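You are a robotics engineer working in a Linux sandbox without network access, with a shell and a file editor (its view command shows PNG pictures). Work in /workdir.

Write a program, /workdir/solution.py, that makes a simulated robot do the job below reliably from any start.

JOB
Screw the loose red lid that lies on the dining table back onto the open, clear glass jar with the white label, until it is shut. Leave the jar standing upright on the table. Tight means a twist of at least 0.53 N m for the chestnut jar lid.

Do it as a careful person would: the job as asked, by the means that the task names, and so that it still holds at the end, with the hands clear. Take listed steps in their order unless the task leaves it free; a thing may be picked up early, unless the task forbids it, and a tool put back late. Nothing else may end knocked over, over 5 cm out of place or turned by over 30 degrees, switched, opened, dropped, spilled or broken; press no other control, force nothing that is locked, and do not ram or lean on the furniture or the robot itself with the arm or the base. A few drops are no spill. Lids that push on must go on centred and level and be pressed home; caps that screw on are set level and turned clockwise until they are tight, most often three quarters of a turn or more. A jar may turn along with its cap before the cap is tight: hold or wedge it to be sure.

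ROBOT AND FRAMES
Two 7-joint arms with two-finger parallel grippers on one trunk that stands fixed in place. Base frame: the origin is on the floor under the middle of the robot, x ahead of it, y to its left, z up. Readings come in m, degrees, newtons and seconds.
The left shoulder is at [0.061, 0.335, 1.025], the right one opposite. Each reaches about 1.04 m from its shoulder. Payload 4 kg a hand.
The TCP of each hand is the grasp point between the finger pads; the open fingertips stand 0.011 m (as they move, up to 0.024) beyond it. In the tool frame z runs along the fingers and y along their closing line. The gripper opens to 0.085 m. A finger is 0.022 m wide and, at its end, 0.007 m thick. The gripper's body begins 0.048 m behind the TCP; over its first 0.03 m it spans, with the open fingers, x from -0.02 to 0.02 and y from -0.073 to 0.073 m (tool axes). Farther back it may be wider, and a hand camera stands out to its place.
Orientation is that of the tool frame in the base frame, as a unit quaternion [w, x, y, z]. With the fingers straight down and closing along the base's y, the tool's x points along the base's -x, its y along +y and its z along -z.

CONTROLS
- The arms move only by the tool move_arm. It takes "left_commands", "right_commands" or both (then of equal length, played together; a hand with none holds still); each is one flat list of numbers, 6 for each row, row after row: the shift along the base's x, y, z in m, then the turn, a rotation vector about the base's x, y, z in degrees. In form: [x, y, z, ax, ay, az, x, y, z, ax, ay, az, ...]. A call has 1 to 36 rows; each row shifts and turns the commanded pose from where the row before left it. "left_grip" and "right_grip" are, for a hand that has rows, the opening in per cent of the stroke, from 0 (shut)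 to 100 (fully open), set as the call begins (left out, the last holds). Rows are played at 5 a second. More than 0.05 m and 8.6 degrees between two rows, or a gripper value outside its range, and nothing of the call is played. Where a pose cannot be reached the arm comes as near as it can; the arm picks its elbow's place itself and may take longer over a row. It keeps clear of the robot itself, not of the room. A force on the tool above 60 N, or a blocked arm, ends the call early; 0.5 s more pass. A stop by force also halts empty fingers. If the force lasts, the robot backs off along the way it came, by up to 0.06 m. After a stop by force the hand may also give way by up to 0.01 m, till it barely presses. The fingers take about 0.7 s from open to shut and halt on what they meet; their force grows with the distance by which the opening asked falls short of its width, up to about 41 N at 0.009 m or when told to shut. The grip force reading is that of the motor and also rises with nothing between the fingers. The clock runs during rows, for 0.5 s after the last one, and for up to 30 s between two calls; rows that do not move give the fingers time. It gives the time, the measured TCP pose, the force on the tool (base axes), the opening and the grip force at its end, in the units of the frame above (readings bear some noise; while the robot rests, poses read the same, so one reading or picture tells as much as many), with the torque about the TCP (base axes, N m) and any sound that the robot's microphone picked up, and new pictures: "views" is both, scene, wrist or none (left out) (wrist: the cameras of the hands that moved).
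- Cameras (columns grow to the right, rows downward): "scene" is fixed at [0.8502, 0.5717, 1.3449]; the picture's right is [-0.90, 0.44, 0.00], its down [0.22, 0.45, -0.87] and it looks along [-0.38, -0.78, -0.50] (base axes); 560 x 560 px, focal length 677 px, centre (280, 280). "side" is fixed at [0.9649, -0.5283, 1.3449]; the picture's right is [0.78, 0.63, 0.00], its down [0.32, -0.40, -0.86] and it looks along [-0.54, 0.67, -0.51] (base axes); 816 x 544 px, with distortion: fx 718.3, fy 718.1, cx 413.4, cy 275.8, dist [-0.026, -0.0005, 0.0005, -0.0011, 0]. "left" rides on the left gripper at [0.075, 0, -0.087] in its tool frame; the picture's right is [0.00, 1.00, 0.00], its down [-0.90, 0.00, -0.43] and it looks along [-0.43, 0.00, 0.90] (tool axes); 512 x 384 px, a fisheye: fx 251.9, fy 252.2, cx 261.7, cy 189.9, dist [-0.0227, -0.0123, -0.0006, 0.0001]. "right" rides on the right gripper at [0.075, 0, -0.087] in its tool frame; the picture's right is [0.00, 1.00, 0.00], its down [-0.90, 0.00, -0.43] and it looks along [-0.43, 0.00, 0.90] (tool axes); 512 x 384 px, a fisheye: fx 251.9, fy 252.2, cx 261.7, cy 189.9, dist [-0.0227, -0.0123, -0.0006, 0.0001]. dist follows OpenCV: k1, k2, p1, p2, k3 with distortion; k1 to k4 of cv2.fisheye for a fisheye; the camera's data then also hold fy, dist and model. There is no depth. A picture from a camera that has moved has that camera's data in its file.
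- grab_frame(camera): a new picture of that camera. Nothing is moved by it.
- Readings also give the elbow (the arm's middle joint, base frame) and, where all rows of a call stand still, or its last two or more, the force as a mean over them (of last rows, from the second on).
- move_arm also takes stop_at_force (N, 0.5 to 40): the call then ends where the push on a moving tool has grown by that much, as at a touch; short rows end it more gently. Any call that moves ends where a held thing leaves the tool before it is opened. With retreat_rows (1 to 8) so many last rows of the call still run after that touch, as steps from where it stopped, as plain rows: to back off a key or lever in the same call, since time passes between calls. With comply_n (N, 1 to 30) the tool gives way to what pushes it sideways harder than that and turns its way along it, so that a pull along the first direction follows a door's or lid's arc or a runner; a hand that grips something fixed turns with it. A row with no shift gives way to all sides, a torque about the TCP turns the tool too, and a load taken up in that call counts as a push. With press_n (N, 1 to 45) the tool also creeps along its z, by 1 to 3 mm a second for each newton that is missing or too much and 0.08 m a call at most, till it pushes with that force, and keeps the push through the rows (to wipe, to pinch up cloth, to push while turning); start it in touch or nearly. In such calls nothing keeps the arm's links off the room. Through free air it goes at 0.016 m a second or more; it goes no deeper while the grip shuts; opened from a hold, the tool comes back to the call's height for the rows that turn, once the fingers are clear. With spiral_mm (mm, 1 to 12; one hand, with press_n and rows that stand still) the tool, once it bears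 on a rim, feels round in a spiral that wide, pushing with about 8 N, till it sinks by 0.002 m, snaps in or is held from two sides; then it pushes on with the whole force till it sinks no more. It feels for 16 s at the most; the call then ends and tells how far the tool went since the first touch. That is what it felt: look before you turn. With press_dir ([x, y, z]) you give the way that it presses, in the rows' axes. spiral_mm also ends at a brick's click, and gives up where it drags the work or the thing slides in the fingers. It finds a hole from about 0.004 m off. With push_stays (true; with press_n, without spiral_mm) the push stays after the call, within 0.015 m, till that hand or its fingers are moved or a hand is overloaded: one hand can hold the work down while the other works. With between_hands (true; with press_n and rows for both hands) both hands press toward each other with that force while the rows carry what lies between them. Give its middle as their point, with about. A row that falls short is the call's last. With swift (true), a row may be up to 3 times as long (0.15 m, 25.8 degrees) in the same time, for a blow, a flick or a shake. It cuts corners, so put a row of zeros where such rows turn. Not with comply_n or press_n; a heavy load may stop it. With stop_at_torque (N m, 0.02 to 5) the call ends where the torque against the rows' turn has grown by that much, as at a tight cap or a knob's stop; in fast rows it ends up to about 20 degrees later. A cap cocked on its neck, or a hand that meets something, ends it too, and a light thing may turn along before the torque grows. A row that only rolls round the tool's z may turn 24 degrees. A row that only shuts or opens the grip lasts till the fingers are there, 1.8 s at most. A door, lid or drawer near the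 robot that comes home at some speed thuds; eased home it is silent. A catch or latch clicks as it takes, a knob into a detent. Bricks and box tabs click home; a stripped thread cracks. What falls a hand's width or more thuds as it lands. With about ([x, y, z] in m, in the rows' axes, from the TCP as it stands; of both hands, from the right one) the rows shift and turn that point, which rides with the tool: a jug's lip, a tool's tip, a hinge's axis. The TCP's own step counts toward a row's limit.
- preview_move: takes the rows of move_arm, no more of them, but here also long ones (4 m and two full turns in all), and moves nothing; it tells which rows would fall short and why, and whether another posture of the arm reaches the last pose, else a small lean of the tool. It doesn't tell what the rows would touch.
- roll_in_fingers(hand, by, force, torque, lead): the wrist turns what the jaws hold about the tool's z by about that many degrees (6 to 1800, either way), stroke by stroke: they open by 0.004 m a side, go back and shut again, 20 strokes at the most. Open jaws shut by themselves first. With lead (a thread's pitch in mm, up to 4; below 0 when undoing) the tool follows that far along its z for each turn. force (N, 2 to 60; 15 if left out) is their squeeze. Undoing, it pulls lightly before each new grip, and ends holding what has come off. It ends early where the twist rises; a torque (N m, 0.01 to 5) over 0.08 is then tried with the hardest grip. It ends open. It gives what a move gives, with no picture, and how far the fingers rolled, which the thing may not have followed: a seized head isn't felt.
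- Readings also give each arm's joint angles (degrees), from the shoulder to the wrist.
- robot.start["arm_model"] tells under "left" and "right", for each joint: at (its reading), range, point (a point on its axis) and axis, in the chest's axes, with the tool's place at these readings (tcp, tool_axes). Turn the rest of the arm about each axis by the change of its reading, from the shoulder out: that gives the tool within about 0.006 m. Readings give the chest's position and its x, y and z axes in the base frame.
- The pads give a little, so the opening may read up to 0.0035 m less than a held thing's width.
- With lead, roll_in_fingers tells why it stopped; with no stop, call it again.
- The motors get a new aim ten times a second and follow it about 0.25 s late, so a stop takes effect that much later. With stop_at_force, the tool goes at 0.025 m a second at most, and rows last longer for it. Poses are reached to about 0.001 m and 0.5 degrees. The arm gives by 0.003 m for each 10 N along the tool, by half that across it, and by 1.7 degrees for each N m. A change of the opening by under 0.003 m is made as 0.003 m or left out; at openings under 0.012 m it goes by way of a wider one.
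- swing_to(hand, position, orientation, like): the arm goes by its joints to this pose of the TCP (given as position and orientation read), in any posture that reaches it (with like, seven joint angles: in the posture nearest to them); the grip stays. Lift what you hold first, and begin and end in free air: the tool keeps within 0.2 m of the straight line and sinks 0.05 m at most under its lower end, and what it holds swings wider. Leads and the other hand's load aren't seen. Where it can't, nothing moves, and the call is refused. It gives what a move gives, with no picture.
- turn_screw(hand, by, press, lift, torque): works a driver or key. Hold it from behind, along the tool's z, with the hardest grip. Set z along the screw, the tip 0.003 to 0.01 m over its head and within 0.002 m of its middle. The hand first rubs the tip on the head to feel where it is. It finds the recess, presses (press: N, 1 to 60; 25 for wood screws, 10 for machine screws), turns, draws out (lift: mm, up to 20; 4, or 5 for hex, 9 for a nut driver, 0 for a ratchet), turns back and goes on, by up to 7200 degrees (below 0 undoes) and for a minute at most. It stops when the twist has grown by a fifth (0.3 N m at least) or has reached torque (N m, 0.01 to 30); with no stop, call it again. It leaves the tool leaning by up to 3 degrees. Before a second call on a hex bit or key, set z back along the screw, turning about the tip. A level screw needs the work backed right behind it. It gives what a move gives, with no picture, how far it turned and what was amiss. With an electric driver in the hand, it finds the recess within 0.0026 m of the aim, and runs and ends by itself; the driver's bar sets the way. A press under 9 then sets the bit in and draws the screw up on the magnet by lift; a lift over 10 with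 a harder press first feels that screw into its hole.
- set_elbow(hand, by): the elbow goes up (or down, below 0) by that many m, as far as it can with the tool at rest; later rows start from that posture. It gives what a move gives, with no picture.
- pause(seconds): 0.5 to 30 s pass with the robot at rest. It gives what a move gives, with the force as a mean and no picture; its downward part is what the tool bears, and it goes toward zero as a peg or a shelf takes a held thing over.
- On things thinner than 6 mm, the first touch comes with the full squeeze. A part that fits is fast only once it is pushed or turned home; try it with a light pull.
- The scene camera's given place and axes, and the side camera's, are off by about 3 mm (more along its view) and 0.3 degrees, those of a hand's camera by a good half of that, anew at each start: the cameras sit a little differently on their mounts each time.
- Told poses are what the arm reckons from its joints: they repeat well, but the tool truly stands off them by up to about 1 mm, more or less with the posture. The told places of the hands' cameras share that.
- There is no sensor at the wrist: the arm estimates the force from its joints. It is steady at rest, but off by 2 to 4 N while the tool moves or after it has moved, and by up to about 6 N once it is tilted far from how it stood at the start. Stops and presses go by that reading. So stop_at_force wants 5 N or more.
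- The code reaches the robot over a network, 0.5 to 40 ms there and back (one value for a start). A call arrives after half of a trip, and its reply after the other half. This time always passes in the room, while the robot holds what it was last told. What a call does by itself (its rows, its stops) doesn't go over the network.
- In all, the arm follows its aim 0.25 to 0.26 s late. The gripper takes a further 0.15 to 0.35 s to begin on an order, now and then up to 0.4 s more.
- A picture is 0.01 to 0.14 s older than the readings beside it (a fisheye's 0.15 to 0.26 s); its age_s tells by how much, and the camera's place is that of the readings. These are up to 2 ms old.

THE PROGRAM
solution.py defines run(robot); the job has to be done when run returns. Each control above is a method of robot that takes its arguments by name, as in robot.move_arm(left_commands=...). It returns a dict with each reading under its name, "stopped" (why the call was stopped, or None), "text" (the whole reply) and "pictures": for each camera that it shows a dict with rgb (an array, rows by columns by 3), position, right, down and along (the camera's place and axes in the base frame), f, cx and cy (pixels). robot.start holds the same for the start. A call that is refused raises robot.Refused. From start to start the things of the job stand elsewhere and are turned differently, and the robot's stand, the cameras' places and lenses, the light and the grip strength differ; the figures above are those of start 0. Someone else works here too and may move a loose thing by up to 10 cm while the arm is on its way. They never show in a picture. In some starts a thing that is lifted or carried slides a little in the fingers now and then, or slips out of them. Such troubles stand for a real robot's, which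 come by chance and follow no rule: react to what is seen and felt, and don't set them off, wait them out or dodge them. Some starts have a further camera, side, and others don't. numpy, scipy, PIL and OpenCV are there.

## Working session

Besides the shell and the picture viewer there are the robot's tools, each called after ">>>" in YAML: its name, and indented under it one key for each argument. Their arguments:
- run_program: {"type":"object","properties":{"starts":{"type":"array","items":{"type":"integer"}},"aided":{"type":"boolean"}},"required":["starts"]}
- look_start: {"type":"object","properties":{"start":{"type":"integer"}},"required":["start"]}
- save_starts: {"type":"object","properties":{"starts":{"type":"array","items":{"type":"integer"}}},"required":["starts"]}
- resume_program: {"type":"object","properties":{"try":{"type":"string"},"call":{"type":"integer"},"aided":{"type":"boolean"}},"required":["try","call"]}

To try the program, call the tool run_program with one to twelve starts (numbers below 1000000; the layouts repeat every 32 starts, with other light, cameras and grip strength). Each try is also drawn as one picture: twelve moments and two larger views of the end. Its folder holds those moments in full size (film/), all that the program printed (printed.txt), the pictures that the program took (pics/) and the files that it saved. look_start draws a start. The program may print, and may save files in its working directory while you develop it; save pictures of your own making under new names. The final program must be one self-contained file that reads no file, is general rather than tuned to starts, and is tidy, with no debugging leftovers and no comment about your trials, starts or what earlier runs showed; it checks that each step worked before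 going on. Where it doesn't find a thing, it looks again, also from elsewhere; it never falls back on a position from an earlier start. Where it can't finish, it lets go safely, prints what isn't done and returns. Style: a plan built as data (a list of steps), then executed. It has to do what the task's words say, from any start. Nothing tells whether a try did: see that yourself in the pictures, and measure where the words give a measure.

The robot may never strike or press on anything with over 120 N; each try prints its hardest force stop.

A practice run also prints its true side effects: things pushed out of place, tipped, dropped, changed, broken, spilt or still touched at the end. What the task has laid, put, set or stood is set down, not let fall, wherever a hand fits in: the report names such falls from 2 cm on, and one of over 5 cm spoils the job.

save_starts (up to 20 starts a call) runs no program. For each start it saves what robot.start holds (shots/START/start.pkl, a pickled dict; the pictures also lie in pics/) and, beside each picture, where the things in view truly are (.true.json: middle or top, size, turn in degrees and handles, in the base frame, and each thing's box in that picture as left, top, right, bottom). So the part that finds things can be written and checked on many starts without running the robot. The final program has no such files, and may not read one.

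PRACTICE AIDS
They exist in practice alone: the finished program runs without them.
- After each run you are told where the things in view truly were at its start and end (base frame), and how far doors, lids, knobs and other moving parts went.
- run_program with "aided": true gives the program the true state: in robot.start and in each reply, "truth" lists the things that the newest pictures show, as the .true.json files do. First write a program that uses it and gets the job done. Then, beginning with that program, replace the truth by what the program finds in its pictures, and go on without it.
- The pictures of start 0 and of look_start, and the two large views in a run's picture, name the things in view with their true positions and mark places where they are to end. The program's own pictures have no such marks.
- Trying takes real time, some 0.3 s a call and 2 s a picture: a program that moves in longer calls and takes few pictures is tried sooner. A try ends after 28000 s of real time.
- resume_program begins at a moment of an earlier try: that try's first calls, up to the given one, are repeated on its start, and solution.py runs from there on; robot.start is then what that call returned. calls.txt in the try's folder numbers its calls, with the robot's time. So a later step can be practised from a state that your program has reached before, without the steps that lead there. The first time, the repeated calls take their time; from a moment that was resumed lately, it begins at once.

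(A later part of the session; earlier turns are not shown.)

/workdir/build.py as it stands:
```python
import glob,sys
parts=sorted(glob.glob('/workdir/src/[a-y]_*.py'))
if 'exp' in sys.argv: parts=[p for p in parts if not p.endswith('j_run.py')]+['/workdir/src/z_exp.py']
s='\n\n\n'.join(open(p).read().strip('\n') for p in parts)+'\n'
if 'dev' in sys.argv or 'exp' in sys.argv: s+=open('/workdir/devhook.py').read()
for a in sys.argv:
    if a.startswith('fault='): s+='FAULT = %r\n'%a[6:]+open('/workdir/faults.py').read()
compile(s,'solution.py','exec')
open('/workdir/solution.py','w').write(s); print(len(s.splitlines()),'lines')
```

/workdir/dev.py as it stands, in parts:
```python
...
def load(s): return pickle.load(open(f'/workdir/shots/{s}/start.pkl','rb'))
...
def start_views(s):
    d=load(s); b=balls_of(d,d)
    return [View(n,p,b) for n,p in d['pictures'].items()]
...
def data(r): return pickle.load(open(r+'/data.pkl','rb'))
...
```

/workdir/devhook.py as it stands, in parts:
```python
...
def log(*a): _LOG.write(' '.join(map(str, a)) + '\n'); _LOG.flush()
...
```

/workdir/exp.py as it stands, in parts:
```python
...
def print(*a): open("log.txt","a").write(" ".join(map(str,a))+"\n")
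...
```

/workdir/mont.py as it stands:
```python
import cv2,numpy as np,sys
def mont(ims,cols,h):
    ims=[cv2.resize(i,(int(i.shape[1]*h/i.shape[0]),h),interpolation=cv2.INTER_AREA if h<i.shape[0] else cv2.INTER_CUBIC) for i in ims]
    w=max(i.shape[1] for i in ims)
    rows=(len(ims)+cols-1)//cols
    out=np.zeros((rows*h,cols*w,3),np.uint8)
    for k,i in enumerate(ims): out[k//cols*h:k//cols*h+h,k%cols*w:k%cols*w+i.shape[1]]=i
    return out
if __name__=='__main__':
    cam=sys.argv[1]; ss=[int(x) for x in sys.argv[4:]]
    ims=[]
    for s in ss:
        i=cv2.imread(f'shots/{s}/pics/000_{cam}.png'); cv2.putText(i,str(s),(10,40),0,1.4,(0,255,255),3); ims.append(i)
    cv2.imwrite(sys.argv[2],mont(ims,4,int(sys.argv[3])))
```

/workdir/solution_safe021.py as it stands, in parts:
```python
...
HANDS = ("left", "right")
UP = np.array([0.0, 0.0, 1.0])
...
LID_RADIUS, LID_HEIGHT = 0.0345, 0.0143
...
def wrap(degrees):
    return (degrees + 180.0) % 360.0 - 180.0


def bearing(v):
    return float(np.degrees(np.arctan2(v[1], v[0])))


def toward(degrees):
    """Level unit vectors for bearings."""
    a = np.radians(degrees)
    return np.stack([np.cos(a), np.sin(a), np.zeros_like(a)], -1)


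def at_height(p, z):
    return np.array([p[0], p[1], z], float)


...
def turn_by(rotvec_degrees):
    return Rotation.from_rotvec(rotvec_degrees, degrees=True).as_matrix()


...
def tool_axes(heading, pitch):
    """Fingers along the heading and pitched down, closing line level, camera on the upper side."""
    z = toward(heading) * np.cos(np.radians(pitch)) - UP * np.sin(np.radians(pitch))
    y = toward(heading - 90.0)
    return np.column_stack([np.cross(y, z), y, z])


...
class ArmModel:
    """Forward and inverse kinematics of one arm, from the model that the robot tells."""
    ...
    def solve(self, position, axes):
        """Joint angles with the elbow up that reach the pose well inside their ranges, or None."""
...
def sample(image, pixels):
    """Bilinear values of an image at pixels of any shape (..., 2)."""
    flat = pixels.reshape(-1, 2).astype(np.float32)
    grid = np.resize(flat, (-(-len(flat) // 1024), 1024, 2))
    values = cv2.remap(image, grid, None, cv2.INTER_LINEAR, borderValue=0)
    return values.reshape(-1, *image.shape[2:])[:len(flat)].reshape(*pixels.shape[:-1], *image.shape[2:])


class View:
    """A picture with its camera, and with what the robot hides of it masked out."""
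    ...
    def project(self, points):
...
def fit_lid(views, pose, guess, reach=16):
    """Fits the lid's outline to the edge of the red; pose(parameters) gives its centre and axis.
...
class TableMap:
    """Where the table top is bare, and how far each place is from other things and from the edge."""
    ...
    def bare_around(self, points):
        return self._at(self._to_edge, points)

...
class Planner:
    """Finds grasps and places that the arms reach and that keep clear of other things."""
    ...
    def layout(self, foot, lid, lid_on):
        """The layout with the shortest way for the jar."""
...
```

```bash
cd /workdir; python3 build.py >/dev/null; grep -l "left the tool" runs/*/log.txt | while read f; do echo "$f: $(awk '/^> /{s=$2} /^> (put_lid_aside|move_jar|seat_lid|return_jar)/{t=$2} /left the tool/{print t"/"s, $1, $2}' $f | tr '\n' ';')"; done; ls -d runs/0{15,16,17,18,19,20,21,22,23}_* | wc -l; cat runs/021_*/printed.txt
```

```text
runs/014_start62/log.txt: seat_lid/let_go #263 t412.7;seat_lid/let_go !! let_go;
runs/018_start2/log.txt: put_lid_aside/take_lid #125 t183.9;
runs/018_start5/log.txt: put_lid_aside/carry #17 t36.2;put_lid_aside/carry !! carry;put_lid_aside/carry !! put_lid_aside;
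runs/019_start17/log.txt: put_lid_aside/carry #23 t42.3;put_lid_aside/carry !! carry;put_lid_aside/carry !! put_lid_aside;
runs/023_start7/log.txt: put_lid_aside/carry #23 t46.2;put_lid_aside/carry !! carry;put_lid_aside/carry !! put_lid_aside;
52
Setback - take the jar: the jar is no longer where it stood
Done: the lid is tight and the jar stands in its place.
Done: the lid is tight and the jar stands in its place.
Setback - hold the jar: the jar is no longer where it stood
Setback - hold the jar: the left hand fell short of its aim
Done: the lid is tight and the jar stands in its place.
Done: the lid is tight and the jar stands in its place.
```

View /workdir/runs/023_start2/film.png

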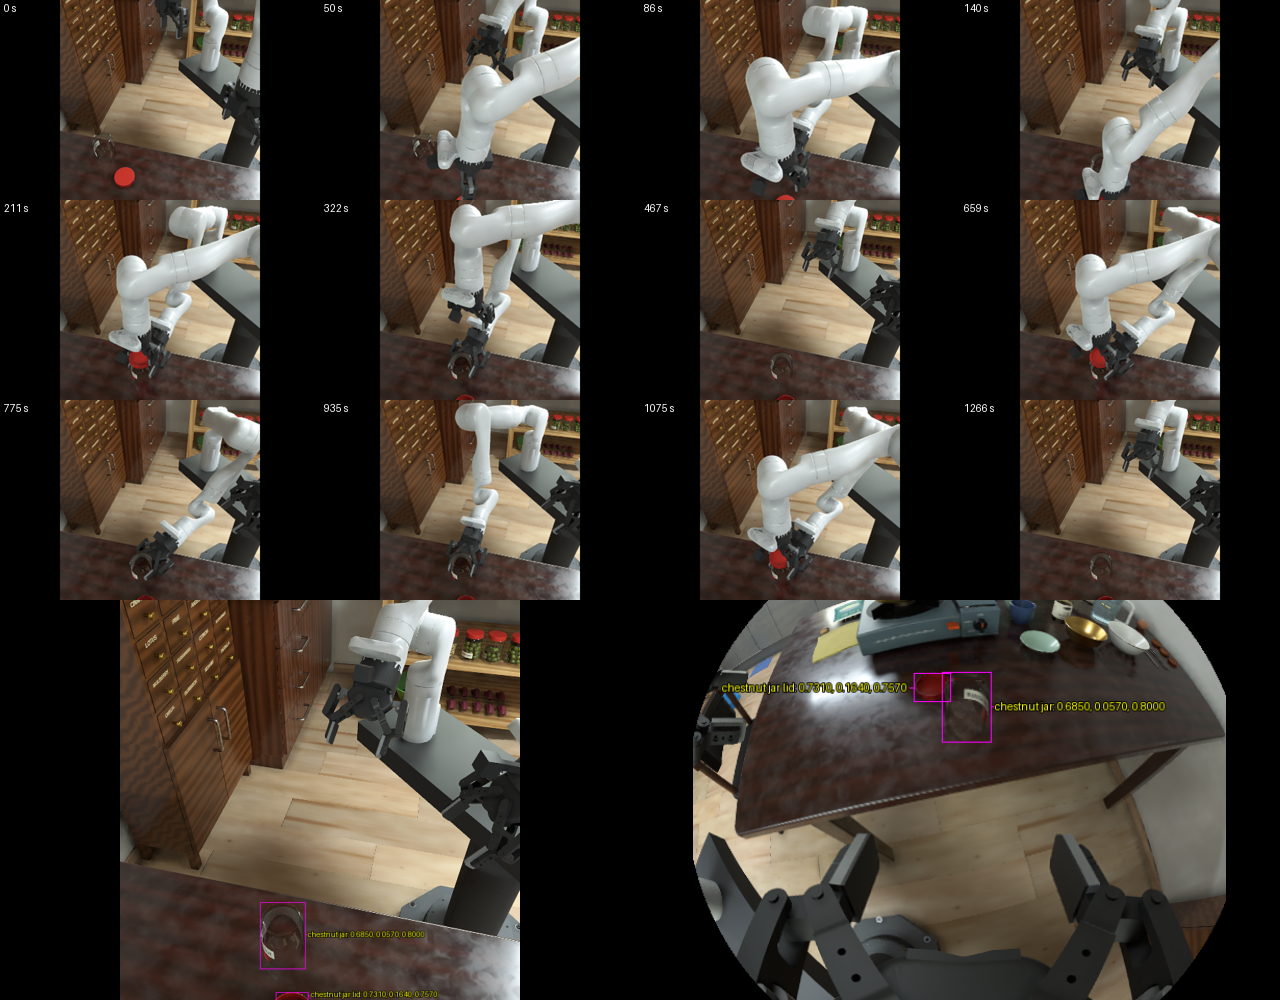

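```bash
cd /workdir; grep -n -B6 -A2 "left the tool" runs/014_start62/log.txt | cut -c1-260 | head -14; echo; grep -n -B5 -A2 "left the tool" runs/018_start2/log.txt | cut -c1-260 | head -12; echo; grep -n -B6 -A1 "left the tool" runs/023_start7/log.txt | cut -c1-260 | head -9
```

```text
399-  #260 t409.8 grab_ {'camera': 'right'}    jar [0.622, -0.35, 0.8] y-69 t0 | jar lid [0.568, -0.287, 0.934] y156 t10
400-  #261 t411.0 move_   d[ 8.  -1.3  0.6 -0.1  0.2 -0.1] n3 r p[ 0.5793 -0.2924  0.9559] hd-50.8 pt89.9 rl-0.2 F[1.2 0.7 0.2] T[-0.05  0.16 -0.09] w0.0680   jar [0.622, -0.35, 0.8] y-69 t0 | jar lid [0.576, -0.288, 0.935] y156 t10
401-  #262 t411.0 grab_ {'camera': 'right'}    jar [0.622, -0.35, 0.8] y-69 t0 | jar lid [0.576, -0.288, 0.935] y156 t10
402-= measure_jar (array([ 0.6264, -0.3499,  0.7507]), np.float32(4.9404845)) jar Jar(foot=array([ 0.6186, -0.3489,  0.7507]), facing=np.float64(116.29565713700782)) lid [ 0.6239 -0.3493  0.8573]
403-!! seat_lid the lid would not go onto the neck
404-> let_go
405:  #263 t412.7 move_   d[ 70.5  94.2 -15.2  -0.2  -0.1 108.6] n16 r p[ 0.5993 -0.2652  0.9512] hd-19.6 pt90.1 rl0.1 F[ 0.8  0.6 -0.6] T[ 0.03  0.02 -0.08] w0.0181 STOP stopped in row 5 (right hand): the held thing left the tool; the commanded pose is now th
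406-  #264 t417.2 move_ {'stop_at_force': 10}  d[   0.     0.  -143.4    0.     0.     0. ] n36 r p[ 0.6008 -0.2656  0.8827] hd-19.7 pt89.9 rl0.1 F[2.6 0.1 1.8] T[ 0.11  0.24 -0.01] w0.0000 STOP stopped in row 20 (right hand): the force on the tool changed by 
407-  #265 t418.6 move_ {'stop_at_force': 10}  d[   0.     0.  -110.8    0.     0.     0. ] n30 r p[ 0.6006 -0.2652  0.8795] hd-19.6 pt89.6 rl0.3 F[ 2.6 -0.8  1.6] T[ 0.11  0.29 -0.12] w0.0000 STOP stopped in row 4 (right hand): the force on the tool changed b
408:!! let_go the right hand was stopped: stopped in row 5 (right hand): the held thing left the tool; the commanded pose is now the measured one

192-= check_lid 0.004515708209870089 jar [ 0.7559 -0.0842  0.7589] -28 lid [0.7372 0.0043 0.7527] axis 
193-  #122 t179.8 move_   d[   4.3    0.7 -103.9    0.1   -0.4    0.3] n6 l p[0.7354 0.0062 0.7958] hd-41.0 pt80.2 rl-0.2 F[-0.2  2.6  0.7] T[-0.38  0.02 -0.14] w0.0853   jar [0.761, -0.086, 0.8] y151 t0 | jar lid [0.737, 0.003, 0.757] y-47 t0
194-  #123 t179.8 grab_ {'camera': 'left'}    jar [0.761, -0.086, 0.8] y151 t0 | jar lid [0.737, 0.003, 0.757] y-47 t0
195-= check_lid 0.0014875225796875196 jar [ 0.7559 -0.0842  0.7589] -28 lid [0.736  0.0036 0.752 ] axis 
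196-  #124 t181.1 move_   d[ -1.6  -0.7 -16.1  -0.3   0.   -0.1] n4 l p[0.7341 0.0059 0.7801] hd-40.9 pt80.0 rl0.3 F[-1.2  1.9  0.8] T[-0.28 -0.09 -0.02] w0.0853   jar [0.761, -0.086, 0.8] y151 t0 | jar lid [0.737, 0.003, 0.757] y-47 t0
197:  #125 t183.9 move_ {'left_grip': 0}  d[0. 0. 0. 0. 0. 0.] n1 l p[0.7352 0.0037 0.7892] hd-41.3 pt79.3 rl0.0 F[ 0.6  0.7 -0.4] T[-0.16  0.01 -0.18] w0.0000 STOP stopped in row 1 (left hand): the held thing left the tool; the commanded pose is now the measu
198-!! take_lid the fingers did not close on the lid
199-!! put_lid_aside the fingers did not close on the lid

30-  #19 t38.3 grab_ {'camera': 'left'}    jar [0.684, -0.053, 0.8] y157 t0 | jar lid [0.742, 0.036, 0.757] y-45 t0
31-= check_lid 0.0004768868248787992 jar [ 0.6872 -0.0508  0.7498] -26 lid [0.7449 0.0353 0.7583] axis 
32-  #20 t40.1 move_   d[ -0.2   0.4 -31.1   0.2  -0.1   0.1] n6 l p[0.7428 0.0404 0.7715] hd-68.7 pt69.8 rl0.2 F[-0.1  0.4 -1.3] T[-0.1  -0.1  -0.04] w0.0851   jar [0.684, -0.053, 0.8] y157 t0 | jar lid [0.742, 0.036, 0.757] y-45 t0
33-  #21 t41.9 move_ {'left_grip': 0}  d[0. 0. 0. 0. 0. 0.] n1 l p[0.7435 0.0404 0.7726] hd-68.2 pt70.0 rl-0.3 F[0.1 0.5 1.7] T[-0.15 -0.09 -0.12] w0.0692   jar [0.684, -0.053, 0.8] y157 t0 | jar lid [0.745, 0.037, 0.757] y-44 t0
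34-> carry left lid [-0.0149  0.1247  0.    ]
35-  #22 t43.1 move_   d[ 0.  0. 12.  0.  0.  0.] n3 l p[0.743  0.0407 0.784 ] hd-68.3 pt70.0 rl-0.3 F[-0.3  0.1 -1.6] T[-0.12 -0.13 -0.12] w0.0692   jar [0.684, -0.053, 0.8] y157 t0 | jar lid [0.745, 0.037, 0.768] y-44 t0
36:  #23 t46.2 move_   d[-14.4 124.4   0.6  -0.    0.    0.1] n10 l p[0.7298 0.1649 0.7903] hd-68.3 pt69.9 rl-0.1 F[-1.2  0.4 -0.6] T[-0.1  -0.24 -0.06] w0.0000 STOP stopped in row 10 (left hand): the held thing left the tool; the commanded pose is now the mea
37:!! carry the left hand was stopped: stopped in row 10 (left hand): the held thing left the tool; the commanded pose is now the measured one
38:!! put_lid_aside the left hand was stopped: stopped in row 10 (left hand): the held thing left the tool; the commanded pose is now the measured one
```

```bash
cd /workdir; for r in 018_start5 019_start17; do grep -B3 "left the tool" runs/$r/log.txt | cut -c1-330 | head -4; done; echo; for r in runs/0{18,19,20}_*; do echo -n "$(basename $r): "; grep "^> carry" $r/log.txt | awk '{gsub(/[\[\]]/," "); printf "%s%.0f ", $4, 1000*sqrt($5*$5+$6*$6)}'; echo; done | column -c 200
```

```text
  #15 t32.2 move_ {'left_grip': 0}  d[0. 0. 0. 0. 0. 0.] n1 l p[0.7085 0.0708 0.7682] hd-22.1 pt89.8 rl-0.3 F[0.2 0.  0.6] T[-0.01  0.03 -0.08] w0.0695   jar [0.849, -0.191, 0.8] y-15 t0 | jar lid [0.707, 0.071, 0.757] y-45 t0
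> carry left lid [0.0217 0.0895 0.0011]
  #16 t33.3 move_   d[ 0.  0. 12.  0.  0.  0.] n3 l p[0.709  0.0703 0.7799] hd-22.1 pt89.9 rl-0.2 F[-0.5 -0.8 -0.3] T[ 0.12 -0.06 -0.03] w0.0695   jar [0.849, -0.191, 0.8] y-15 t0 | jar lid [0.708, 0.071, 0.769] y-45 t0
  #17 t36.2 move_   d[21.2 90.   0.3 -0.  -0.1 -0. ] n8 l p[0.7319 0.1599 0.7876] hd-22.3 pt89.8 rl-0.0 F[-0.4  0.6 -0.2] T[-0.04 -0.02 -0.01] w0.0000 STOP stopped in row 8 (left hand): the held thing left the tool; the commanded pose is now the measured one  jar [0.849, -0.191, 0.8] y-15 t0 | jar lid [0.731, 0.163, 0.757] y-47 
  #21 t39.2 move_ {'left_grip': 0}  d[0. 0. 0. 0. 0. 0.] n1 l p[0.7399 0.0377 0.7705] hd-23.4 pt80.0 rl0.0 F[-0.3 -0.2  0.5] T[0.04 0.01 0.12] w0.0697   jar [0.832, -0.112, 0.8] y92 t0 | jar lid [0.743, 0.037, 0.757] y-46 t0
> carry left lid [-0.0127  0.1238  0.0031]
  #22 t40.3 move_   d[ 0.  0. 12.  0.  0.  0.] n3 l p[0.7395 0.0378 0.7819] hd-23.4 pt80.0 rl0.0 F[0.9 0.1 0. ] T[ 0.2   0.24 -0.03] w0.0697   jar [0.832, -0.112, 0.8] y92 t0 | jar lid [0.743, 0.037, 0.769] y-46 t0
  #23 t42.3 move_   d[-12.3 123.7   0.6   0.    0.    0. ] n10 l p[0.7286 0.1548 0.7846] hd-23.4 pt79.6 rl0.3 F[-0.8 -1.6  1.4] T[ 0.35 -0.26 -0.02] w0.0588 STOP stopped in row 8 (left hand): the held thing left the tool; the commanded pose is now the measured one  jar [0.832, -0.112, 0.8] y92 t0 | jar lid [0.737, 0.123, 0.757] 
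bash: column: command not found
```

```bash
cd /workdir; for r in runs/0{18,19,20}_*; do echo -n "$(basename $r | sed 's/_start/:/'): "; grep "^> carry" $r/log.txt | awk '{gsub(/[\[\]]/," "); printf "%s%.0f ", $4, 1000*sqrt($5*$5+$6*$6)}'; echo -n " | "; done; echo; python3 - <<'E'
import glob,re
# lid in hand offsets seen by check_held_lid per run (slides)
for r in sorted(glob.glob('/workdir/runs/0[12][0189]_*/log.txt')):
    if not re.search(r'/0(18|19|20)_',r): continue
    v=[l for l in open(r) if l.startswith('= check_held_lid')]
    o=[]
    for l in v:
        m=re.search(r'array\(\[(.*?)\]\), (?:np.float64\()?(-?[\d.]+)',l)
        c=[float(x) for x in m.group(1).split(',')]
        o.append((round(c[0]*1e3),round(c[2]*1e3),round(float(m.group(2)))))
    if len(set(o))>2 or any(x[2] for x in o): print(r.split('/')[3],o)
E
```

```text
018:10: lid62 jar235 jar235  | 018:12: lid91 jar353 jar350  | 018:13: lid102 jar340 jar339  | 018:14: lid60 jar116 jar117  | 018:16: lid134 jar141 jar141  | 018:2:  | 018:36: lid60 jar275 jar274  | 018:4: lid64 jar273 jar273  | 018:5: lid92 jar341 jar342  | 018:6: lid126 jar228 jar228  | 018:8: lid107 jar353 jar354  | 018:9: lid91 jar479 jar478  | 019:10: lid62 jar238 jar237  | 019:17: lid124 lid32 jar220 jar225  | 019:18: lid71 jar261 jar260  | 019:19: lid98 jar305 jar304  | 019:2: lid124 jar246 jar248  | 019:20: jar219 jar219  | 019:22: lid98 jar143 jar146  | 019:23: lid122 jar400 jar409  | 020:15: lid98 jar212 jar214  | 020:19: lid98 jar304 jar305  | 020:21: lid80 jar312 jar310  | 020:25: lid126 jar366 jar368  | 020:26: lid83 jar287 jar283  | 020:27: lid62 jar281 jar281  | 020:28: lid99 jar280 jar285  | 020:29: lid137 jar130 jar131  | 020:3: lid99 jar319 jar321  | 020:30: lid270 jar3  | 020:31: lid90 jar297 jar294  | 020:32: lid92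 jar108 jar109 jar1  | 
018_start5 [(-1, 14, 0), (-1, 13, 0), (-1, 14, 0), (-2, 13, 0)]
019_start19 [(-1, 15, 0), (-1, 14, 0), (0, 14, 0), (0, 14, 0)]
019_start2 [(-1, 16, 0), (-1, 12, 0), (0, 8, 0), (0, 3, 0)]
020_start15 [(-1, 12, 0), (0, 11, 0), (-1, 11, 0), (-1, 11, 0)]
020_start19 [(0, 15, 0), (0, 14, 0), (-1, 10, 3), (0, 10, 4)]
020_start25 [(-1, 15, 0), (0, 15, 0), (0, 14, 0), (0, 15, 0)]
```

```bash
cd /workdir; cat dev.py; cat ed.py; cat > t19.py <<'E'
from dev import *
import glob,pickle
from PIL import Image
rows=[];tiles={0:[],1:[]}
for r in sorted(glob.glob('runs/0[12]*_start*/data.pkl')):
    if r<'runs/018': continue
    D=pickle.load(open(r,'rb')); seen=set()
    for d in D:
        if d['cam'] not in HANDS: continue
        t=d['truth'].get('chestnut jar lid')
        if not t or t['centre'][2]>0.76: continue
        c=np.array(t['centre']); p=d['poses'][d['cam']][0]
        if not(np.linalg.norm(p-c)<0.06 and d['widths'][d['cam']]>0.08): continue
        inv=int(t['tilt']>90)
        if (inv,round(c[0],2),round(c[1],2)) in seen: continue
        seen.add((inv,round(c[0],2),round(c[1],2)))
        v=View(d['cam'],d['pic'],d['balls'])
        lid,_,share=fit_lid([v],lambda p:(p,UP),c)
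        if share<0.55: continue
        hd=bearing(lid-v.position)
        u,w=np.mgrid[1.15:-1.15:100j,1.15:-1.15:100j]
        P=lid+LID_HEIGHT/2*UP+LID_RADIUS*(u[...,None]*toward(hd)+w[...,None]*toward(hd+90))
        tiles[inv].append(sample(v.rgb,v.project(P)))
print(len(tiles[0]),len(tiles[1]))
T=tiles[1][:12]; T+= [np.zeros((100,100,3))]*(12-len(T)); T+=tiles[0][::max(1,len(tiles[0])//36)][:36]
T+=[np.zeros((100,100,3))]*(48-len(T))
Image.fromarray(np.vstack([np.hstack(T[i:i+12]) for i in range(0,48,12)]).astype(np.uint8)).save('view/inv.png')
pickle.dump(tiles,open('view/tiles.pkl','wb'))
E
python3 t19.py
```

```text
import glob,json,pickle,os
exec(''.join(open(f).read() for f in sorted(glob.glob('/workdir/src/[a-h]_*.py'))))
np.set_printoptions(precision=4,suppress=True,linewidth=200)
from mont import mont
def load(s): return pickle.load(open(f'/workdir/shots/{s}/start.pkl','rb'))
def truth(s):
    th={}
    for f in glob.glob(f'/workdir/shots/{s}/pics/*.true.json'):
        for t in json.load(open(f))['things']: th[t['name']]=t
    return th
def balls_of(start,rd):
    out=[]
    for h in HANDS:
        q=rd[h+'_orientation']
        out+=[arm_balls(ArmModel(start,h),rd[h+'_joint angles']),hand_balls(np.array(rd[h+'_position']),Rotation.from_quat(q,scalar_first=True).as_matrix(),rd[h+'_width'])]
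    return np.vstack(out)
def start_views(s):
    d=load(s); b=balls_of(d,d)
    return [View(n,p,b) for n,p in d['pictures'].items()]
def bgr(v,g=0.8): return np.ascontiguousarray((255*(v.rgb[...,::-1]/255.)**g).astype(np.uint8))
def pic(run,name):
    f=glob.glob(f'/workdir/runs/{run}_*/pics/{name}*.png')[0]
    p=json.load(open(f[:-4]+'.json')); p['rgb']=cv2.imread(f)[...,::-1].copy(); return p
def draw(im,v,pts,col=(0,255,0),k=1):
    for u in v.project(pts).reshape(-1,2): cv2.circle(im,(int((u[0]+0.5)*k*4-2),int((u[1]+0.5)*k*4-2)),3,col,-1,cv2.LINE_AA,2)
RUNS=sorted(glob.glob('/workdir/runs/01[01]_start*'))
def data(r): return pickle.load(open(r+'/data.pkl','rb'))
def jar_crop(v,c,size=300,half=0.085,g=0.6):
    u=v.project(np.array(c)); s=np.linalg.norm(v.project(np.array(c)+half*v.axes[0])-u)
    k=size/(2*s); M=np.array([[k,0,size/2-k*u[0]],[0,k,size/2-k*u[1]]])
    return cv2.warpAffine(bgr(v,g),M,(size,size),flags=cv2.INTER_CUBIC),M
H,G,L,I,J=('/workdir/src/'+n for n in ('a_head.py','g_rig.py','h_layout.py','i_job.py','j_run.py'))
def sub(path, old, new, count=1):
    s=open(path).read()
    assert s.count(old)>=1, (path, old)
    open(path,'w').write(s.replace(old,new,count))
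89 8
```

View /workdir/view/inv.png

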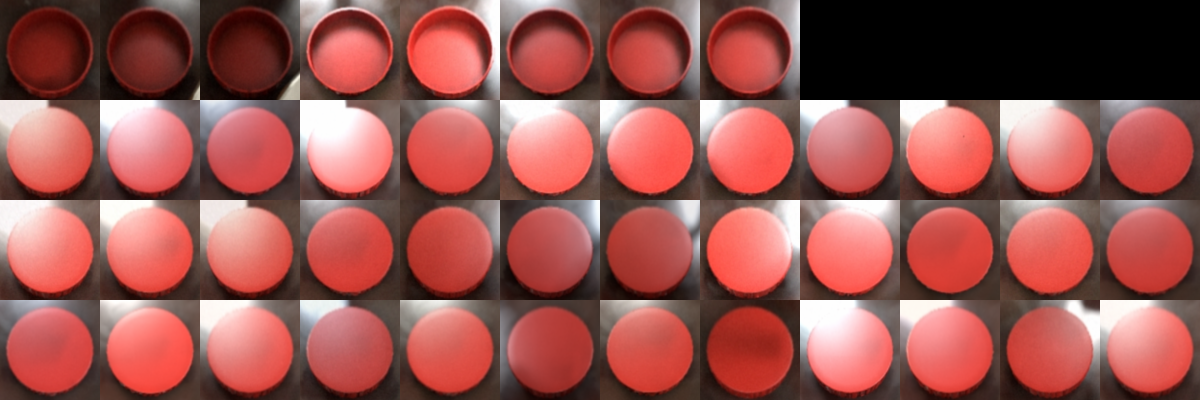

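```bash
cd /workdir; cat > t20.py <<'E'
from dev import *
T=pickle.load(open('view/tiles.pkl','rb'))
a=np.radians(np.arange(-60,61,5.))
def prof(t,r):
    px=np.stack([49.5-r*np.sin(a)*99/2.3,49.5-r*np.cos(a)*99/2.3],-1)
    return sample(t[...,0].astype(np.float32),px)
for inv in (1,0):
    out=[]
    for t in T[inv]:
        band=np.median(prof(t,0.8)); mid=np.median(prof(t,0.25)); rim=np.median(np.max([prof(t,r) for r in (0.9,0.93,0.96,0.99)],0))
        out.append((band/mid,band/rim,band/min(mid,rim)))
    out=np.array(out)
    print(inv,out.min(0),out.max(0))
    if inv: print(out)
E
python3 t20.py
```

```text
1 [0.372  0.4087 0.4087] [0.6556 0.761  0.761 ]
[[0.6556 0.761  0.761 ]
 [0.4736 0.4828 0.4828]
 [0.5329 0.5565 0.5565]
 [0.372  0.4087 0.4087]
 [0.6344 0.6704 0.6704]
 [0.395  0.4223 0.4223]
 [0.4704 0.5726 0.5726]
 [0.4784 0.5754 0.5754]]
0 [0.8356 0.9525 0.9908] [1.1874 1.0133 1.1874]
```

```bash
cd /workdir; grep -l "Planner" t1*.py; cat t16.py; echo ----; cat t13.py | head -40; grep -n "^= recog\|^!!" runs/022_start1003/log.txt | cut -c1-200 | head -20; grep -n "^!!\|^= recog\|^> take_jar\|^> approach_jar" runs/023_start7/log.txt | cut -c1-160 | head -20
```

```text
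exec(open('dev.py').read())
row=[]
cases=[('020_start32',-5),('020_start32',-3),('020_start32',-1),('019_start23',-3),('015_start62',0),('018_start16',0),('019_start2',3),('019_start22',-4)]
for r,k in cases:
    D=[d for d in data('runs/'+r) if d['tag']=='check_jar' and d['cam'] in HANDS and np.linalg.norm(d['poses'][d['cam']][0]-d['truth']['chestnut jar']['centre'])<0.16]
    d=D[k]; v=View(d['cam'],d['pic'],d['balls']); t=d['truth']['chestnut jar']; c=np.array(t['centre'])
    im,M=jar_crop(v,c,380,0.065); jar=Jar(at_height(c,.75),t['yaw']+180)
    j,s=fit_jar([v],jar,(5,3,2.5))
    for u in v.project(label_edges(j)[0])[::2]: cv2.circle(im,tuple(np.round(M@[*u,1]).astype(int).tolist()),1,(0,255,0),-1)
    row.append(im)
    print(r,[(round(wrap(f.facing-jar.facing)),round(s,2)) for f,s in (fit_jar([v],Jar(jar.foot,jar.facing+t),(5,3,2.5)) for t in (-24,-12,0,12,24))])
cv2.imwrite('/tmp/a.png',np.vstack([np.hstack(row[:4]),np.hstack(row[4:])]))
----
exec(open('dev.py').read())
import sys
for r in sorted(glob.glob('runs/01[5-8]_start*')):
    if not os.path.exists(r+'/data.pkl'): continue
    D=data(r); S=[]
    for d in D:
        if d['tag']!='survey': break
        S.append(d)
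    if not S: continue
    S=S[:4]
    V=[View(d['cam'],d['pic'],d['balls']) for d in S]
    c=np.array(S[-1]['truth']['chestnut jar lid']['centre'])
    o=[]
    for v in V:
        p,h,s=fit_lid([v],lambda p:(at_height(p,c[2]),UP),c[:2],12)
        o.append('%s %s %.2f'%(v.name[:2],np.round((p-c[:2])*1e3,1),s))
    p,h,s=fit_lid(V,lambda p:(p,UP),c,12)
    first=[l for l in open(r+'/log.txt') if l.startswith('= recog')][:2]
    close=[l for l in open(r+'/log.txt') if l.startswith('= check_lid')][:2]
    z=lambda l:float(l.split('lid [')[1].split(']')[0].split()[2])*1e3-757.2
    print(r[5:],'all',np.round((p-c)*1e3,1),'| used',np.round([z(l) for l in first if 'lid [' in l],1),'close',np.round([z(l) for l in close],1),'|',' ; '.join(o) if abs(p[2]-c[2])>0.003 or r.endswith('t2') else '')
2:= recognise True jar [ 0.4884 -0.5277  0.7524] -37 lid [ 0.4973 -0.3978  0.7595] axis 
11:= recognise True jar [ 0.4897 -0.5265  0.7531] -38 lid [ 0.4979 -0.3977  0.7602] axis 
81:!! check_held_lid the lid is not in the fingers as it should be
82:!! line_up the lid is not in the fingers as it should be
83:!! seat_lid the lid is not in the fingers as it should be
107:= recognise True jar [ 0.4914 -0.5264  0.7499] -39 lid [ 0.5643 -0.5135  0.761 ] axis 
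128:= recognise True jar [ 0.4912 -0.5267  0.7499] -38 lid [ 0.5642 -0.5136  0.7607] axis 
149:= recognise True jar [ 0.4912 -0.5267  0.7499] -39 lid [ 0.5645 -0.5135  0.7611] axis 
170:= recognise True jar [ 0.4911 -0.5267  0.7499] -38 lid [ 0.5641 -0.5136  0.7605] axis 
191:= recognise True jar [ 0.4911 -0.5268  0.7499] -38 lid [ 0.5644 -0.5136  0.7608] axis 
212:= recognise True jar [ 0.4911 -0.5267  0.7499] -38 lid [ 0.5643 -0.5136  0.7607] axis 
233:= recognise True jar [ 0.4911 -0.5267  0.7499] -38 lid [ 0.5642 -0.5137  0.7606] axis 
2:= recognise True jar [ 0.6865 -0.0521  0.7495] -25 lid [0.7424 0.0352 0.7566] axis 
11:= recognise True jar [ 0.6872 -0.0508  0.7512] -26 lid [0.743  0.0364 0.7583] axis 
37:!! carry the left hand was stopped: stopped in row 10 (left hand): the held thing left the tool; the commanded pose is now the measured one
38:!! put_lid_aside the left hand was stopped: stopped in row 10 (left hand): the held thing left the tool; the commanded pose is now the measured one
60:= recognise True jar [ 0.6865 -0.0516  0.7498] -22 lid [0.743  0.1429 0.7595] axis 
85:> take_jar right 24.358933404312722
86:> approach_jar right 24.358933404312722
102:> take_jar right 31.97391620766654
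103:> approach_jar right 31.97391620766654
139:!! check_held_lid the lid is not in the fingers as it should be
140:!! line_up the lid is not in the fingers as it should be
141:!! seat_lid the lid is not in the fingers as it should be
165:= recognise True jar [0.6893 0.0557 0.7498] -13 lid [0.7543 0.1782 0.7606] axis 
190:> take_jar right 31.843416536899316
191:> approach_jar right 31.843416536899316
207:> take_jar right 31.97391620766654
208:> approach_jar right 31.97391620766654
281:!! measure_jar the left hand fell short of its aim
282:!! seat_lid the left hand fell short of its aim
311:= recognise True jar [0.6895 0.056  0.7498] -13 lid [0.7293 0.1629 0.7603] axis 
```

```bash
cd /workdir; nproc; cat > t21.py <<'E'
exec(open('dev.py').read())
import sys
from multiprocessing import Pool
def setup(r):
    D=data(r); S=[]
    for d in D:
        if d['tag']!='survey': break
        S.append(d)
    s=int(r.split('start')[-1]); st=load(s%32)
    V=[v for v in start_views(s%32) if v.name in HANDS]+[View(d['cam'],d['pic'],d['balls']) for d in S[:4]]
    t=S[-1]['truth']; foot=at_height(t['chestnut jar']['centre'],.75); lid=np.array(t['chestnut jar lid']['centre'])
    return Planner({h:ArmModel(st,h) for h in HANDS},TableMap(V,.75,[lid,foot]),.75),foot,lid
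def one(r):
    P,foot,lid=setup(r); L=P.layout(foot,lid,False); rng=np.random.default_rng(1); out=[]
    for k in range(10):
        d=rng.uniform(0.072,0.2); b=rng.uniform(-180,180); p=at_height(L.spot+d*toward(b),lid[2])
        if P.map.bare_around(p)<0.035: continue
        try: P.layout(L.spot,p,False); ok=1
        except Setback: ok=0
        out.append((ok,round(d*1e3),round(wrap(b-bearing(L.spot-P.models[L.turner].shoulder)))))
    return r[5:],out
if __name__=='__main__':
    R=sorted(glob.glob('runs/019_*')+glob.glob('runs/020_*'))
    with Pool(4) as p:
        n=ok=0
        for r,o in p.imap(one,R):
            n+=len(o); ok+=sum(x[0] for x in o); print(r,len(o),[x[1:] for x in o if not x[0]])
    print(ok,n)
E
time OMP_NUM_THREADS=1 python3 t21.py
```

```text
2
019_start10 9 [(112, -4), (111, 7), (89, -11), (98, -62)]
019_start17 9 [(112, -3), (111, 7), (89, -11), (98, -61)]
019_start18 9 [(111, 13), (89, -5)]
019_start19 9 [(112, -7), (178, -12), (111, 3), (89, -15), (98, -65)]
019_start2 9 [(112, -4), (111, 7), (89, -11), (98, -62)]
019_start20 9 [(112, -7), (111, 3), (89, -15), (98, -65)]
019_start22 8 [(112, -6), (111, 5), (89, -13), (98, -64)]
019_start23 8 [(112, -6), (178, -11), (111, 5), (89, -13)]
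020_start15 9 [(112, -7), (111, 3), (89, -15), (98, -65)]
020_start19 9 [(112, -7), (178, -12), (111, 3), (89, -15), (98, -65)]
020_start21 8 [(112, -6), (111, 5), (89, -13), (98, -64)]
020_start25 9 [(112, -3), (178, -8), (111, 7), (89, -11), (98, -61)]
020_start26 9 [(111, 12), (89, -6)]
020_start27 9 [(112, -3), (111, 7), (89, -11), (98, -61)]
020_start28 9 [(112, -7), (111, 3), (89, -15), (98, -65)]
020_start29 9 [(112, -6), (111, 4), (89, -14), (98, -64)]
020_start3 9 [(112, -7), (178, -13), (111, 3), (89, -15), (98, -65)]
020_start30 7 [(111, -15), (89, -33)]
020_start31 9 [(112, -3), (111, 7), (89, -11), (98, -61)]
020_start32 9 [(112, -3), (111, 7), (89, -11), (98, -61)]
97 175
real	0m18.598s
user	0m34.554s
sys	0m0.805s
```

```bash
cd /workdir; cat > t22.py <<'E'
exec(open('dev.py').read())
st=load(0); M={h:ArmModel(st,h) for h in HANDS}
print(M['left'].range)
for hand,hd in (('left',-90),('right',90)):
  for roll in (0,90,-90):
    print(hand,roll)
    for y in (-0.2,0,0.2):
        o=[]
        for x in (0.5,0.6,0.7,0.75,0.8):
            a=tool_axes(hd,0); a=turn_by(roll*a[:,2])@a
            q=M[hand].solve(np.array([x,y,1.0]),a); o.append('-' if q is None else ' '.join('%d'%v for v in q))
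        print('  ',y,' | '.join(o))
E
python3 t22.py
```

```text
[[-175.  175.]
 [-126.  126.]
 [-175.  175.]
 [   2.  145.]
 [-175.  175.]
 [-117.  117.]
 [-175.  175.]]
left 0
   -0.2 24 53 -3 97 67 -75 -25 | 19 61 -4 75 76 -72 -40 | 17 72 -4 46 84 -71 -59 | - | -
   0 0 50 -3 107 88 -86 -21 | 0 57 -4 86 90 -85 -36 | 0 67 -4 59 92 -86 -53 | 0 75 -4 40 93 -86 -64 | -
   0.2 -25 52 -4 100 111 -96 -26 | -21 59 -5 79 106 -98 -40 | -17 70 -5 50 102 -100 -57 | -15 80 -5 28 99 -102 -71 | -
left 90
   -0.2 24 53 -2 97 67 -75 64 | 20 61 -2 75 75 -73 49 | 17 72 -2 46 83 -72 30 | - | -
   0 1 50 -1 107 88 -88 68 | 0 57 -1 86 89 -87 53 | 0 67 -2 59 90 -87 36 | 0 74 -2 40 91 -87 25 | -
   0.2 -22 52 0 100 110 -99 64 | -19 59 -1 79 104 -101 50 | -16 70 -1 50 99 -102 32 | -15 80 -2 28 96 -103 18 | -
left -90
   -0.2 23 53 -5 97 68 -74 -115 | 18 61 -6 75 77 -71 -130 | 16 72 -6 46 85 -70 -149 | - | -
   0 -1 50 -6 107 89 -84 -111 | -1 57 -6 86 92 -84 -126 | -1 67 -7 59 94 -84 -143 | 0 75 -7 40 96 -85 -154 | -
   0.2 -27 53 -8 100 113 -94 -117 | -23 60 -8 79 108 -96 -130 | -18 71 -8 50 105 -99 -148 | -16 80 -8 27 102 -101 -161 | -
right 0
   -0.2 -25 52 -4 100 111 -96 -26 | -21 59 -5 79 106 -98 -40 | -17 70 -5 50 102 -100 -57 | -15 80 -5 28 99 -102 -71 | -
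   0 0 50 -3 107 88 -86 -21 | 0 57 -4 86 90 -85 -36 | 0 67 -4 59 92 -86 -53 | 0 75 -4 40 93 -86 -64 | -
   0.2 24 53 -3 97 67 -75 -25 | 19 61 -4 75 76 -72 -40 | 17 72 -4 46 84 -71 -59 | - | -
right 90
   -0.2 -27 53 -8 100 113 -94 -117 | -22 60 -8 79 108 -96 -131 | -18 71 -8 50 105 -99 -148 | -16 80 -8 27 102 -101 -161 | -
   0 -1 50 -6 107 89 -84 -111 | -1 57 -6 86 92 -84 -126 | -1 67 -7 59 94 -84 -143 | 0 75 -7 40 95 -85 -154 | -
   0.2 23 53 -5 96 68 -74 -115 | 18 61 -6 75 77 -71 -130 | 16 72 -6 45 85 -70 -149 | - | -
right -90
   -0.2 -22 52 0 100 110 -99 64 | -19 59 -1 79 104 -101 50 | -16 70 -1 50 99 -102 32 | -15 79 -2 28 96 -103 18 | -
   0 1 50 -1 107 88 -88 68 | 0 57 -1 86 89 -87 53 | 0 67 -2 59 90 -87 36 | 0 74 -2 40 91 -87 25 | -
   0.2 24 53 -2 97 67 -75 64 | 20 61 -2 75 75 -73 49 | 17 72 -2 46 83 -72 30 | - | -
```

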